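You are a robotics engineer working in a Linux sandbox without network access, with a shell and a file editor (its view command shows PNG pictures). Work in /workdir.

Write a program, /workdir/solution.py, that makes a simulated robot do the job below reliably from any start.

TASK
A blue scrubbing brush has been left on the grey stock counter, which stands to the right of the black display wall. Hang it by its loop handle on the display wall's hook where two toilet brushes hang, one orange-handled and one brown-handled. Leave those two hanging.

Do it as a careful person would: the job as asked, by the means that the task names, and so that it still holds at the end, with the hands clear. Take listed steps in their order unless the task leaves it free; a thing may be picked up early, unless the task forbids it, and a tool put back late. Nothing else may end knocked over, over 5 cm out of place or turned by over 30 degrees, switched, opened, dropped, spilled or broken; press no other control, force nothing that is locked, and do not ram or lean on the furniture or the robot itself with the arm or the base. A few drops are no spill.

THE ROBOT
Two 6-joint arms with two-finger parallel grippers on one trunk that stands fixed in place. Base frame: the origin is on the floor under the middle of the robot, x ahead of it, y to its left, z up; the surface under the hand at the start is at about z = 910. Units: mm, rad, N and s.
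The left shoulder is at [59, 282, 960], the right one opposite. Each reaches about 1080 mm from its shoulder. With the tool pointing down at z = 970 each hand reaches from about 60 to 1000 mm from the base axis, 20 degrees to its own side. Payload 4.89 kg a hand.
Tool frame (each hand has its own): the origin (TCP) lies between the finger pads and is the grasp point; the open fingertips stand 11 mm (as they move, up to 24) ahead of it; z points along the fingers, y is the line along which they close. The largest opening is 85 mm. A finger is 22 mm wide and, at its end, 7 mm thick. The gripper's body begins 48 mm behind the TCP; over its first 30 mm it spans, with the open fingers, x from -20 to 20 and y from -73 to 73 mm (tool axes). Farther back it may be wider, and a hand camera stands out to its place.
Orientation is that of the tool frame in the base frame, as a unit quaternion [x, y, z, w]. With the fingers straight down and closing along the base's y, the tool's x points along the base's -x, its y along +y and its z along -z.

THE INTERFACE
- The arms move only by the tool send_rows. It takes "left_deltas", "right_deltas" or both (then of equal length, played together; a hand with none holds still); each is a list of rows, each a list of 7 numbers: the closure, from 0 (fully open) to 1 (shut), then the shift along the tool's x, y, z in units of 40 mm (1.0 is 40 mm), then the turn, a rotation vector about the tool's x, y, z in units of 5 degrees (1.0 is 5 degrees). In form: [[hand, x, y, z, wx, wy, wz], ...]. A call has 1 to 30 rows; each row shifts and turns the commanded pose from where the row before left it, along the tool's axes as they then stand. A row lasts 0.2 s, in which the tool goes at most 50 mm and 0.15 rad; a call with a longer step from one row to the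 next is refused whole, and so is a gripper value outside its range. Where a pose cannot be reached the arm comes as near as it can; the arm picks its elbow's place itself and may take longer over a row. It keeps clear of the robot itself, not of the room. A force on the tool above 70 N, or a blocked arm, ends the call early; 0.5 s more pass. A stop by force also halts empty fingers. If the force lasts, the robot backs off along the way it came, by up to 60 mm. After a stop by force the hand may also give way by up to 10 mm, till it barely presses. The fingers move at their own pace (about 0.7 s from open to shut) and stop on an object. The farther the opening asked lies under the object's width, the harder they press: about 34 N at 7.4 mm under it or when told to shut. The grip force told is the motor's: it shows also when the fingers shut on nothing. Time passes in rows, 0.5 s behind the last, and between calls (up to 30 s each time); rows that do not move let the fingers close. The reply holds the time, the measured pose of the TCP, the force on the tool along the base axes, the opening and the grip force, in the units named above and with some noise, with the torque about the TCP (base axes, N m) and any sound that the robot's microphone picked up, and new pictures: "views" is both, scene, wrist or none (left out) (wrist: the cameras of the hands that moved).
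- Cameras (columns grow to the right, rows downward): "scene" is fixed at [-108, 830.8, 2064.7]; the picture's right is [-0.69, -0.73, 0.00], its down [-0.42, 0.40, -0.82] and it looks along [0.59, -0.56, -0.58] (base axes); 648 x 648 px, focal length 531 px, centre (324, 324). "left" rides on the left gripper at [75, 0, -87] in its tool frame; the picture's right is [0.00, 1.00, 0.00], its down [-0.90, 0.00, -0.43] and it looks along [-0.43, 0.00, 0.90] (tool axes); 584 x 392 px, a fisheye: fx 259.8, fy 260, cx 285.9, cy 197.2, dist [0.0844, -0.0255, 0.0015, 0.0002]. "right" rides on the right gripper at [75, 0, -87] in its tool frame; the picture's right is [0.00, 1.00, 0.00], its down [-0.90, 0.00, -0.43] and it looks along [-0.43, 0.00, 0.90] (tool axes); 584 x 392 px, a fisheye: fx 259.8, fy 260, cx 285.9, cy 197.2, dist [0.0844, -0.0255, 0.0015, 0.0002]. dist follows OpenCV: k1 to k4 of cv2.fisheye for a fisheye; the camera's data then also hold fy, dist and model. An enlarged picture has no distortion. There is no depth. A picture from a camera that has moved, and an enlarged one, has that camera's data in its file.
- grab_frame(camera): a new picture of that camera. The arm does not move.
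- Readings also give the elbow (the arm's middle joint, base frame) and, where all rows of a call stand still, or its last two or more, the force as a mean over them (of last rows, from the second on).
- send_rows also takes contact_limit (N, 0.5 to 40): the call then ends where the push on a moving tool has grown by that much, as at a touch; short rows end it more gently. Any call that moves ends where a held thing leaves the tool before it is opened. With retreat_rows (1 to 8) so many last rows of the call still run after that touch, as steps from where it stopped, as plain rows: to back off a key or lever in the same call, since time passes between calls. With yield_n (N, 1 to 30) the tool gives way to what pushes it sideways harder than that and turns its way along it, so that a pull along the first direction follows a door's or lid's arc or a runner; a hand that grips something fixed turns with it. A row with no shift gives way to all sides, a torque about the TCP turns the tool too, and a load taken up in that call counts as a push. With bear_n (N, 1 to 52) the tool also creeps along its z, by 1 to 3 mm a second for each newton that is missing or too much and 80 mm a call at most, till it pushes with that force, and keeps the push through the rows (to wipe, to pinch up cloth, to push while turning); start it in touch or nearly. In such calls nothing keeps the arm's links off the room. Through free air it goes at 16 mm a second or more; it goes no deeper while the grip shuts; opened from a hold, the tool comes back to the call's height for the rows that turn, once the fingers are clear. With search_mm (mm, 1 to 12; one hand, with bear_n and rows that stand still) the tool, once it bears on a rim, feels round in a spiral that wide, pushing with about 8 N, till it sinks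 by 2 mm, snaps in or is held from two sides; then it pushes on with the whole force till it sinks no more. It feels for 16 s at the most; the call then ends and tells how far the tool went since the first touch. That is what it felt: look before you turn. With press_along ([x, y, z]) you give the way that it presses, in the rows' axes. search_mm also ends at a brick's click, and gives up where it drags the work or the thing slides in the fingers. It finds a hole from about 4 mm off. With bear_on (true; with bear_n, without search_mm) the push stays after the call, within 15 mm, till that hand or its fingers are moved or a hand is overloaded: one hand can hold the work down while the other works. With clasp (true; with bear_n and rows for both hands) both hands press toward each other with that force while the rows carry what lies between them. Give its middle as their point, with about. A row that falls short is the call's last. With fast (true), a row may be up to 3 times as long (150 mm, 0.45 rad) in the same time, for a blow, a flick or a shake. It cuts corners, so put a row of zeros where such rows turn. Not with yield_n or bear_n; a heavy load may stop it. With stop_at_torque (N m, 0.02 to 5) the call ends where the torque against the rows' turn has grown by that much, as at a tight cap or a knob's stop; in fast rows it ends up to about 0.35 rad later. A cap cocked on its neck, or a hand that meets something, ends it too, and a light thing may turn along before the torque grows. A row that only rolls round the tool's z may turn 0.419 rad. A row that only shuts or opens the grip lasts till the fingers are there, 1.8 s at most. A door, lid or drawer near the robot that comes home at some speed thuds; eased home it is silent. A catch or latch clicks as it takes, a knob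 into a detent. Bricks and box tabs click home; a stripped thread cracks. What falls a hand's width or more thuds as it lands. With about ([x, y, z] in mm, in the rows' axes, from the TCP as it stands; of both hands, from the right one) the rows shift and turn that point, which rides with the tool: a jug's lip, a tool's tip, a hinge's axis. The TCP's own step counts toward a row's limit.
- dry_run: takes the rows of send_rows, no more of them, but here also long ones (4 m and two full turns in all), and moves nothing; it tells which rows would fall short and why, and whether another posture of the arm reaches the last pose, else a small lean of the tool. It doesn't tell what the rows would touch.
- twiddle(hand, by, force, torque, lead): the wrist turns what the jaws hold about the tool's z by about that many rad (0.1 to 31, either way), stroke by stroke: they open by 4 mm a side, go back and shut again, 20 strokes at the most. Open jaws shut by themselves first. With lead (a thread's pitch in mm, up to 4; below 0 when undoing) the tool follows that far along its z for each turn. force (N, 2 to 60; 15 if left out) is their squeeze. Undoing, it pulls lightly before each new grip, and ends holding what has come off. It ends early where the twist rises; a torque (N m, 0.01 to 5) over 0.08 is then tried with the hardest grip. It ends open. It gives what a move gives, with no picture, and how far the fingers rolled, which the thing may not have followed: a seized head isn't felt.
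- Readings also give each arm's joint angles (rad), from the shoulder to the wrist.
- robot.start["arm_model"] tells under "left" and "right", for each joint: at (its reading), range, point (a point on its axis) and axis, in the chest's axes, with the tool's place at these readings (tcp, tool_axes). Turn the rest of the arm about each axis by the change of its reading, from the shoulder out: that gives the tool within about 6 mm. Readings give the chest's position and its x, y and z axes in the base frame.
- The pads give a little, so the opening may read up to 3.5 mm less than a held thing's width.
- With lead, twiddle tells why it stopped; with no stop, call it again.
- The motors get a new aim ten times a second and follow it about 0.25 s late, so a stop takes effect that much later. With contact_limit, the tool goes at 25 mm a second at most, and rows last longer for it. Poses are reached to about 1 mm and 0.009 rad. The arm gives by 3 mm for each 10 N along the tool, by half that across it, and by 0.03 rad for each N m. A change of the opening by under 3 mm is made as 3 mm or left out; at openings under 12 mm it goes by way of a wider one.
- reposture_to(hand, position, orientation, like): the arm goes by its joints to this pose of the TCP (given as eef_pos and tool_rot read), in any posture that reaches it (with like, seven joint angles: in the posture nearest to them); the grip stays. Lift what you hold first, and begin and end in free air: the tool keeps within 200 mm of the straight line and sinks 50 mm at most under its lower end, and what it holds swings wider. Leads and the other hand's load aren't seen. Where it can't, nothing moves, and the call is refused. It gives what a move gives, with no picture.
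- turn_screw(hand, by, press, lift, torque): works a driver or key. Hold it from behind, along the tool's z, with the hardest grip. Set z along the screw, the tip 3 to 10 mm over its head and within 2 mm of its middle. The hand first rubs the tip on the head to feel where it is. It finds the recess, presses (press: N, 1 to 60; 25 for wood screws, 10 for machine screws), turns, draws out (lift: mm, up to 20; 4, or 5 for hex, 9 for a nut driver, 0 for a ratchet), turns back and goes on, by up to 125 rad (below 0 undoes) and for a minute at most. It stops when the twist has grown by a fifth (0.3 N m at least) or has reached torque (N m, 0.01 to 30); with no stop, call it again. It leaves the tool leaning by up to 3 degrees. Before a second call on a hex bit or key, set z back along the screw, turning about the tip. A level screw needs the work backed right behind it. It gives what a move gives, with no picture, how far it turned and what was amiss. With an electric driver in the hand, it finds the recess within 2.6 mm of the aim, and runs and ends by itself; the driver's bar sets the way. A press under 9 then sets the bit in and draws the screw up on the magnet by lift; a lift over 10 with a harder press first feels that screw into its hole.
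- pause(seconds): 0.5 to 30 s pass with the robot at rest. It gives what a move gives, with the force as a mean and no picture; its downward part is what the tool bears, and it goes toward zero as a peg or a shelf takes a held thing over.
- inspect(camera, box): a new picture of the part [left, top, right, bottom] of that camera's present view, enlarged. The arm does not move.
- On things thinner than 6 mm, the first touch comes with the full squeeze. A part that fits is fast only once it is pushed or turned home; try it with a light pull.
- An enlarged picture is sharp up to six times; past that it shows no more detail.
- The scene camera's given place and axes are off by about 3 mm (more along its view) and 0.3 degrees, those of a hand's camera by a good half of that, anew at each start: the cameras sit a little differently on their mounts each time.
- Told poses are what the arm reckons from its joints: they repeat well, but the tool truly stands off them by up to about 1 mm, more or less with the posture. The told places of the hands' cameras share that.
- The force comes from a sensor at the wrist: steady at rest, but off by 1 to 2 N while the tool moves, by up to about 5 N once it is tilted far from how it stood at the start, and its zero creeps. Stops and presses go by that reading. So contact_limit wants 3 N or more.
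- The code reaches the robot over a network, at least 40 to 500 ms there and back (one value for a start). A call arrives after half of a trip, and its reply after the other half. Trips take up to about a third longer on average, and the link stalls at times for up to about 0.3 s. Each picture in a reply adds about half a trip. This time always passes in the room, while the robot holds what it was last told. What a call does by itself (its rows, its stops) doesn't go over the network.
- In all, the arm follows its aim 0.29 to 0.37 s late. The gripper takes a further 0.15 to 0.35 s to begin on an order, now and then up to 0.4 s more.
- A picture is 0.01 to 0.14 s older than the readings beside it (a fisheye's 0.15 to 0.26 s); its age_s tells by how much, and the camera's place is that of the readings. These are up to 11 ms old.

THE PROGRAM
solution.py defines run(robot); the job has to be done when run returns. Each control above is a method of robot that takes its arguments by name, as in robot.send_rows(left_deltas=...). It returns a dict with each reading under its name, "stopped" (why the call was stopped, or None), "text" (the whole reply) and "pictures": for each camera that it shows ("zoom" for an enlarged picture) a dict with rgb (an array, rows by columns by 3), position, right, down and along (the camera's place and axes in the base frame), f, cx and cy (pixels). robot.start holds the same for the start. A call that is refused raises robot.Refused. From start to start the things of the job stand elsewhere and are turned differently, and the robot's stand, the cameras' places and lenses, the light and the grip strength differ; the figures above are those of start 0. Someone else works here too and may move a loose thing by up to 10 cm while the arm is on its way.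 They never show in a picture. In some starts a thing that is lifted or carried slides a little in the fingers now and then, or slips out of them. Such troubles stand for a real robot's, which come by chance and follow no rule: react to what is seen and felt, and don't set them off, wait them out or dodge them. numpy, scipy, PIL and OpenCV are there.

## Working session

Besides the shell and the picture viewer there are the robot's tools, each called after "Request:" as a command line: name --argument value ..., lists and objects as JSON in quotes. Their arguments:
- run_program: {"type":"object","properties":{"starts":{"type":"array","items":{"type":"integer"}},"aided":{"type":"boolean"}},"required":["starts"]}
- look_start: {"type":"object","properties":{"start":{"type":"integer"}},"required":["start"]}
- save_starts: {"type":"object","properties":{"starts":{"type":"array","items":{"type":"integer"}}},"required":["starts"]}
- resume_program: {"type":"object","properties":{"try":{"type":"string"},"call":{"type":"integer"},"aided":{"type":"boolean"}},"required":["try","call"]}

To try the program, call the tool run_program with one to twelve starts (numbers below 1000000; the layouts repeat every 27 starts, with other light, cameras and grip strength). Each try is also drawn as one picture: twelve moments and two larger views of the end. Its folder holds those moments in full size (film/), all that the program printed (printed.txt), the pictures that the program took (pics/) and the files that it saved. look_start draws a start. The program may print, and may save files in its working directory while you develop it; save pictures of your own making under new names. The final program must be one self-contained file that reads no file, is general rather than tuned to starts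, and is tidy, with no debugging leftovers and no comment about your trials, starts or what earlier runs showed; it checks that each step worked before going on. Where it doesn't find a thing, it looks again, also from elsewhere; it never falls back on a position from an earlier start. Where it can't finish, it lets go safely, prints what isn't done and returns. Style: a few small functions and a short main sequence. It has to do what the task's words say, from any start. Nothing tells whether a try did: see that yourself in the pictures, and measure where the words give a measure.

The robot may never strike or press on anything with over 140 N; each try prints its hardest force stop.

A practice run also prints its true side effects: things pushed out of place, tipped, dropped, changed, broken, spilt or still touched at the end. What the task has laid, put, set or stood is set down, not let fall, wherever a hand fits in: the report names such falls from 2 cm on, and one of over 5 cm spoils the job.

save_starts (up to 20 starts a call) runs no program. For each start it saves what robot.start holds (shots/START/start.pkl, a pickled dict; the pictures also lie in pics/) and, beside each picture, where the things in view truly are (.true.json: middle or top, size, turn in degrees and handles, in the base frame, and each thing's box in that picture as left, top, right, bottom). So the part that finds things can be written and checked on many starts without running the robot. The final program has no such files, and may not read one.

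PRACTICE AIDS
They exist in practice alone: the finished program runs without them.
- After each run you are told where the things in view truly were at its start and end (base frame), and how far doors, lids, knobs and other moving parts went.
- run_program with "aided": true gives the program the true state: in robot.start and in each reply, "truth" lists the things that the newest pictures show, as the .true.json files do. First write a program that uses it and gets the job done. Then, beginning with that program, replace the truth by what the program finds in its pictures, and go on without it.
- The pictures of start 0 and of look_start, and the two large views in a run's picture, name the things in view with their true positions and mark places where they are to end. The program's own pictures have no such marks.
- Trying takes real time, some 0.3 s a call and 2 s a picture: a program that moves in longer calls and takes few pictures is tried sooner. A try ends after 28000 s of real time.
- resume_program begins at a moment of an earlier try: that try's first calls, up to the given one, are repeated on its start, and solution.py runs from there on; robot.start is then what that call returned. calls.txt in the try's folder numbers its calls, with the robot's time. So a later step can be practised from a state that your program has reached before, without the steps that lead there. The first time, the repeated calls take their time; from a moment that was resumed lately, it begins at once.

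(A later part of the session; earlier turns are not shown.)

View /workdir/dev/trouble_023.png

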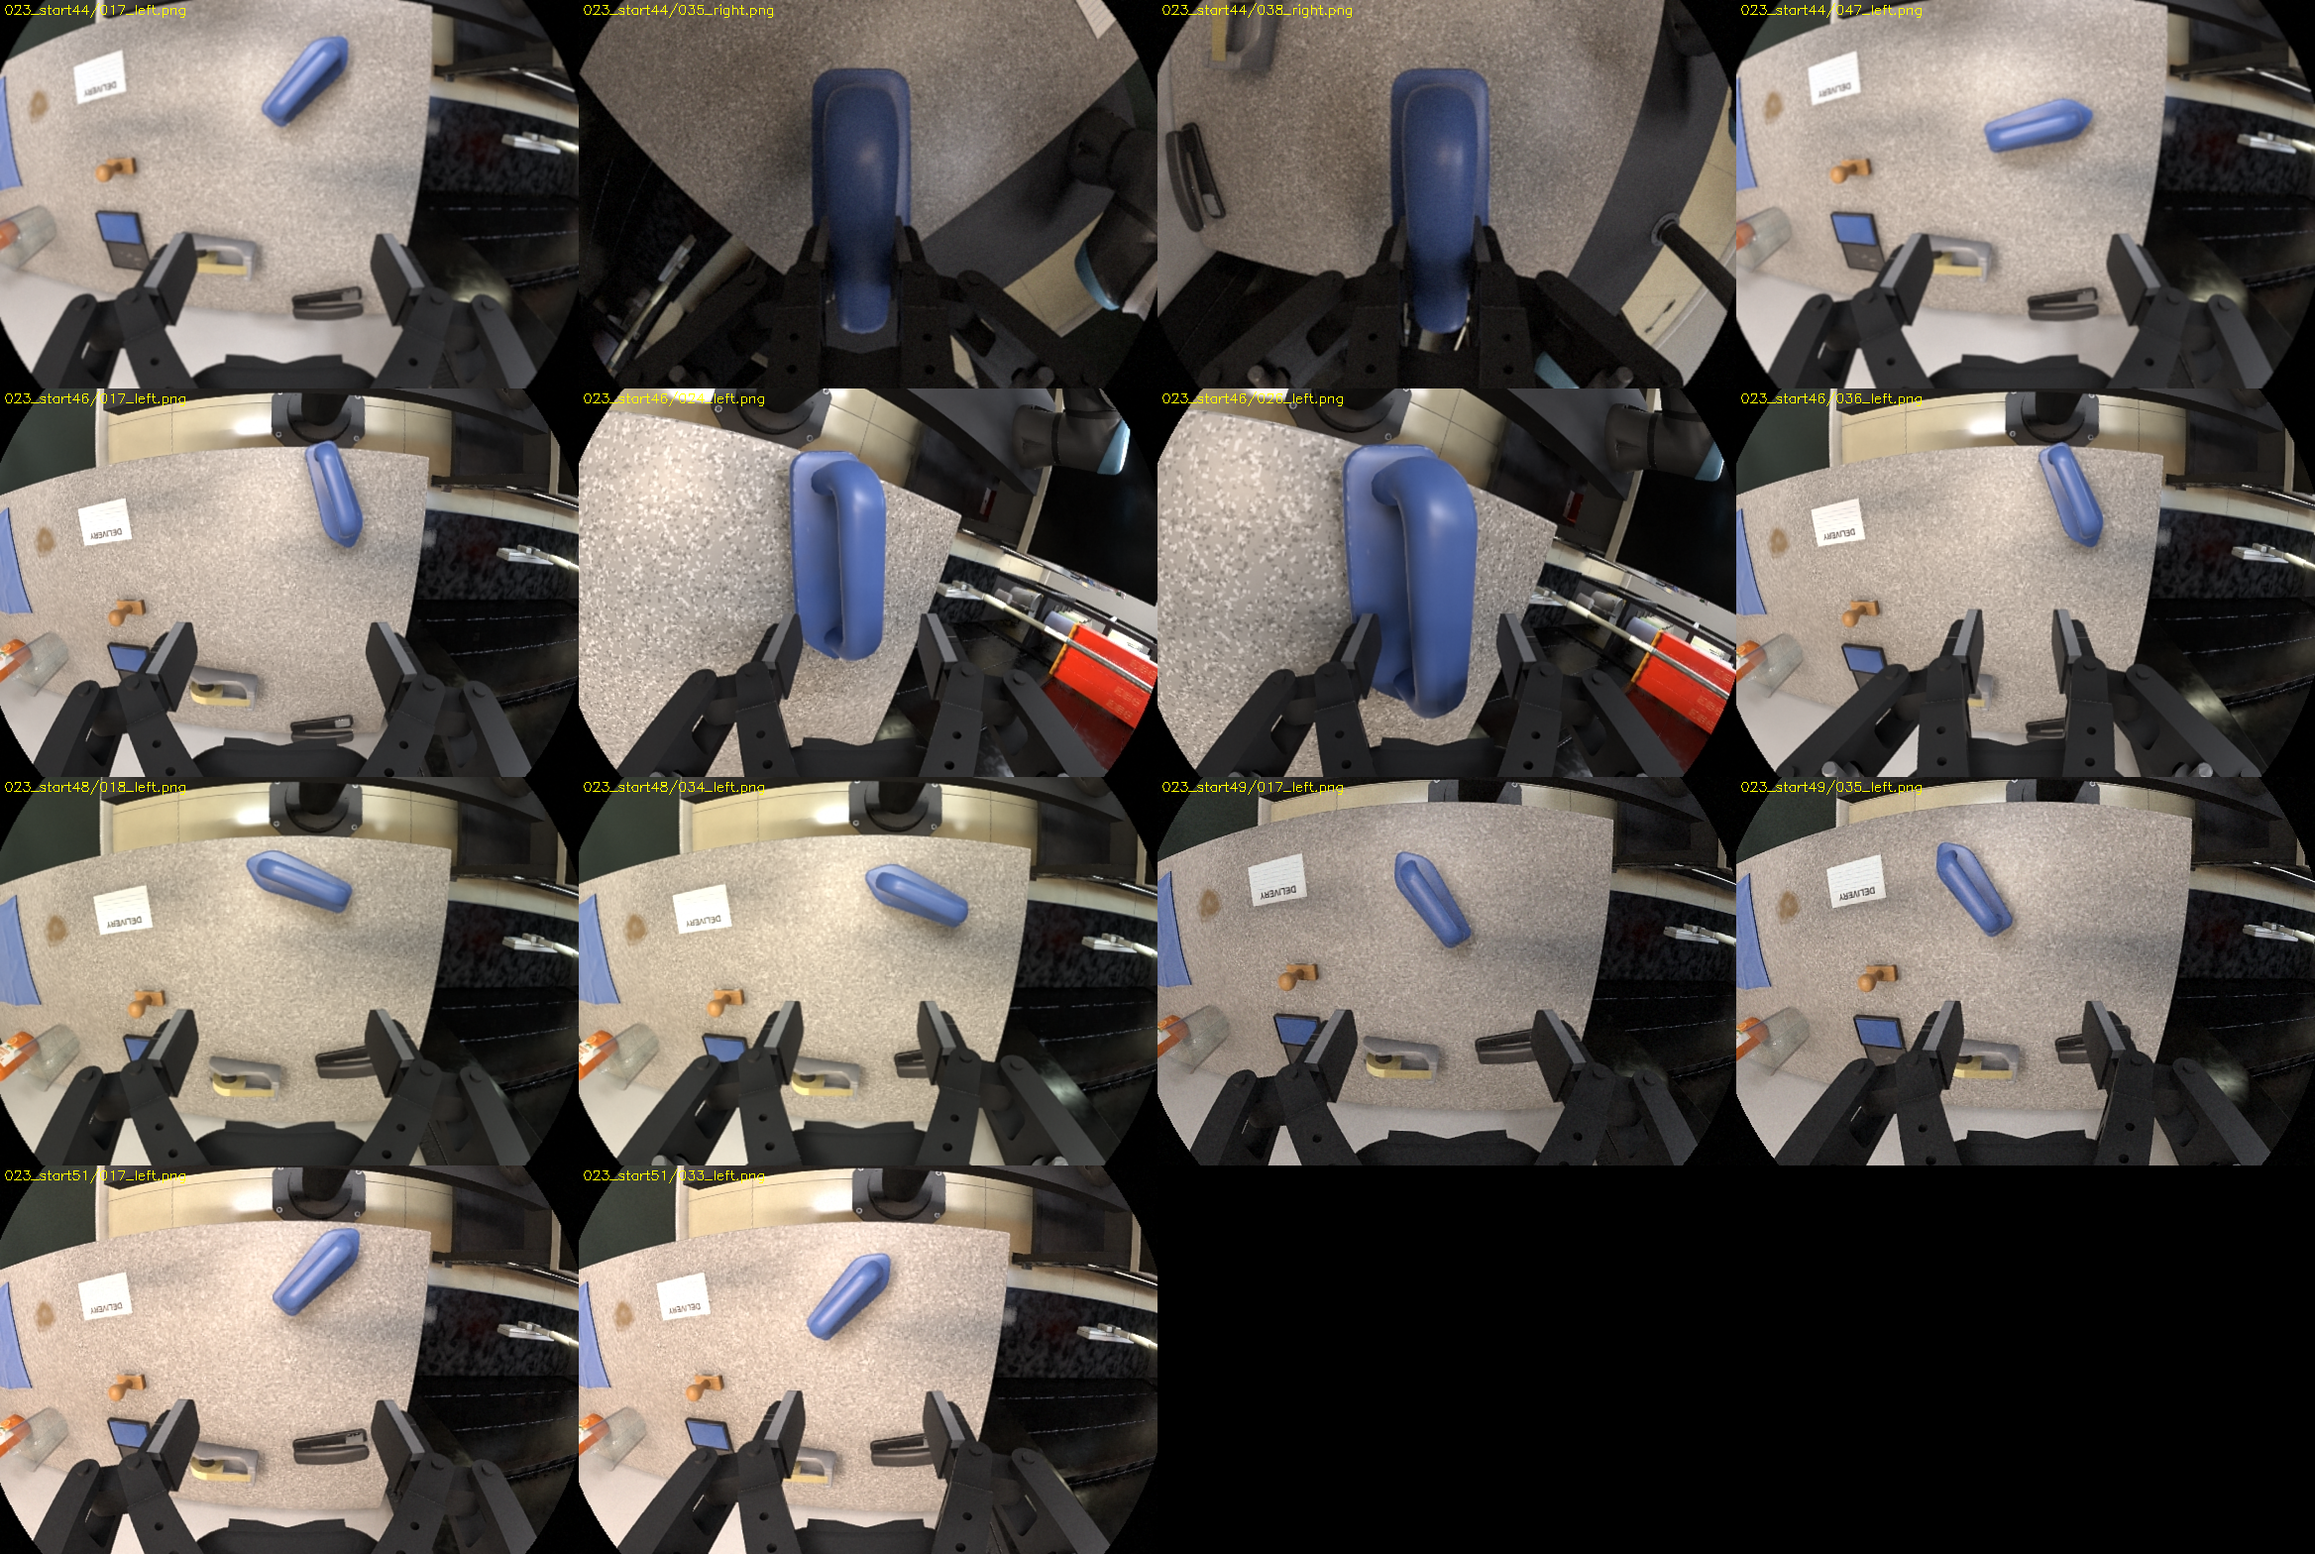

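```bash
cd /workdir && cmp solution.py runs/023_start51/solution.py && cmp solution.py runs/022_start14/solution.py && echo "solution.py is the file that was run"; grep -n "open(\|truth\|import \|print(" solution.py; python -m pyflakes solution.py 2>/dev/null; wc -l solution.py
```

```text
solution.py is the file that was run
7:from contextlib import suppress
9:import cv2
10:import numpy as np
11:from numpy.linalg import inv, norm
12:from scipy.ndimage import map_coordinates
13:from scipy.spatial.transform import Rotation
670:    print(f"Trouble: {trouble}.")
826:        print("The brush slipped out of the fingers at the hook.")
867:        print("The scrubbing brush hangs on the hook.")
871:        print("Not done: the scrubbing brush does not hang on the hook.")
871 solution.py
```

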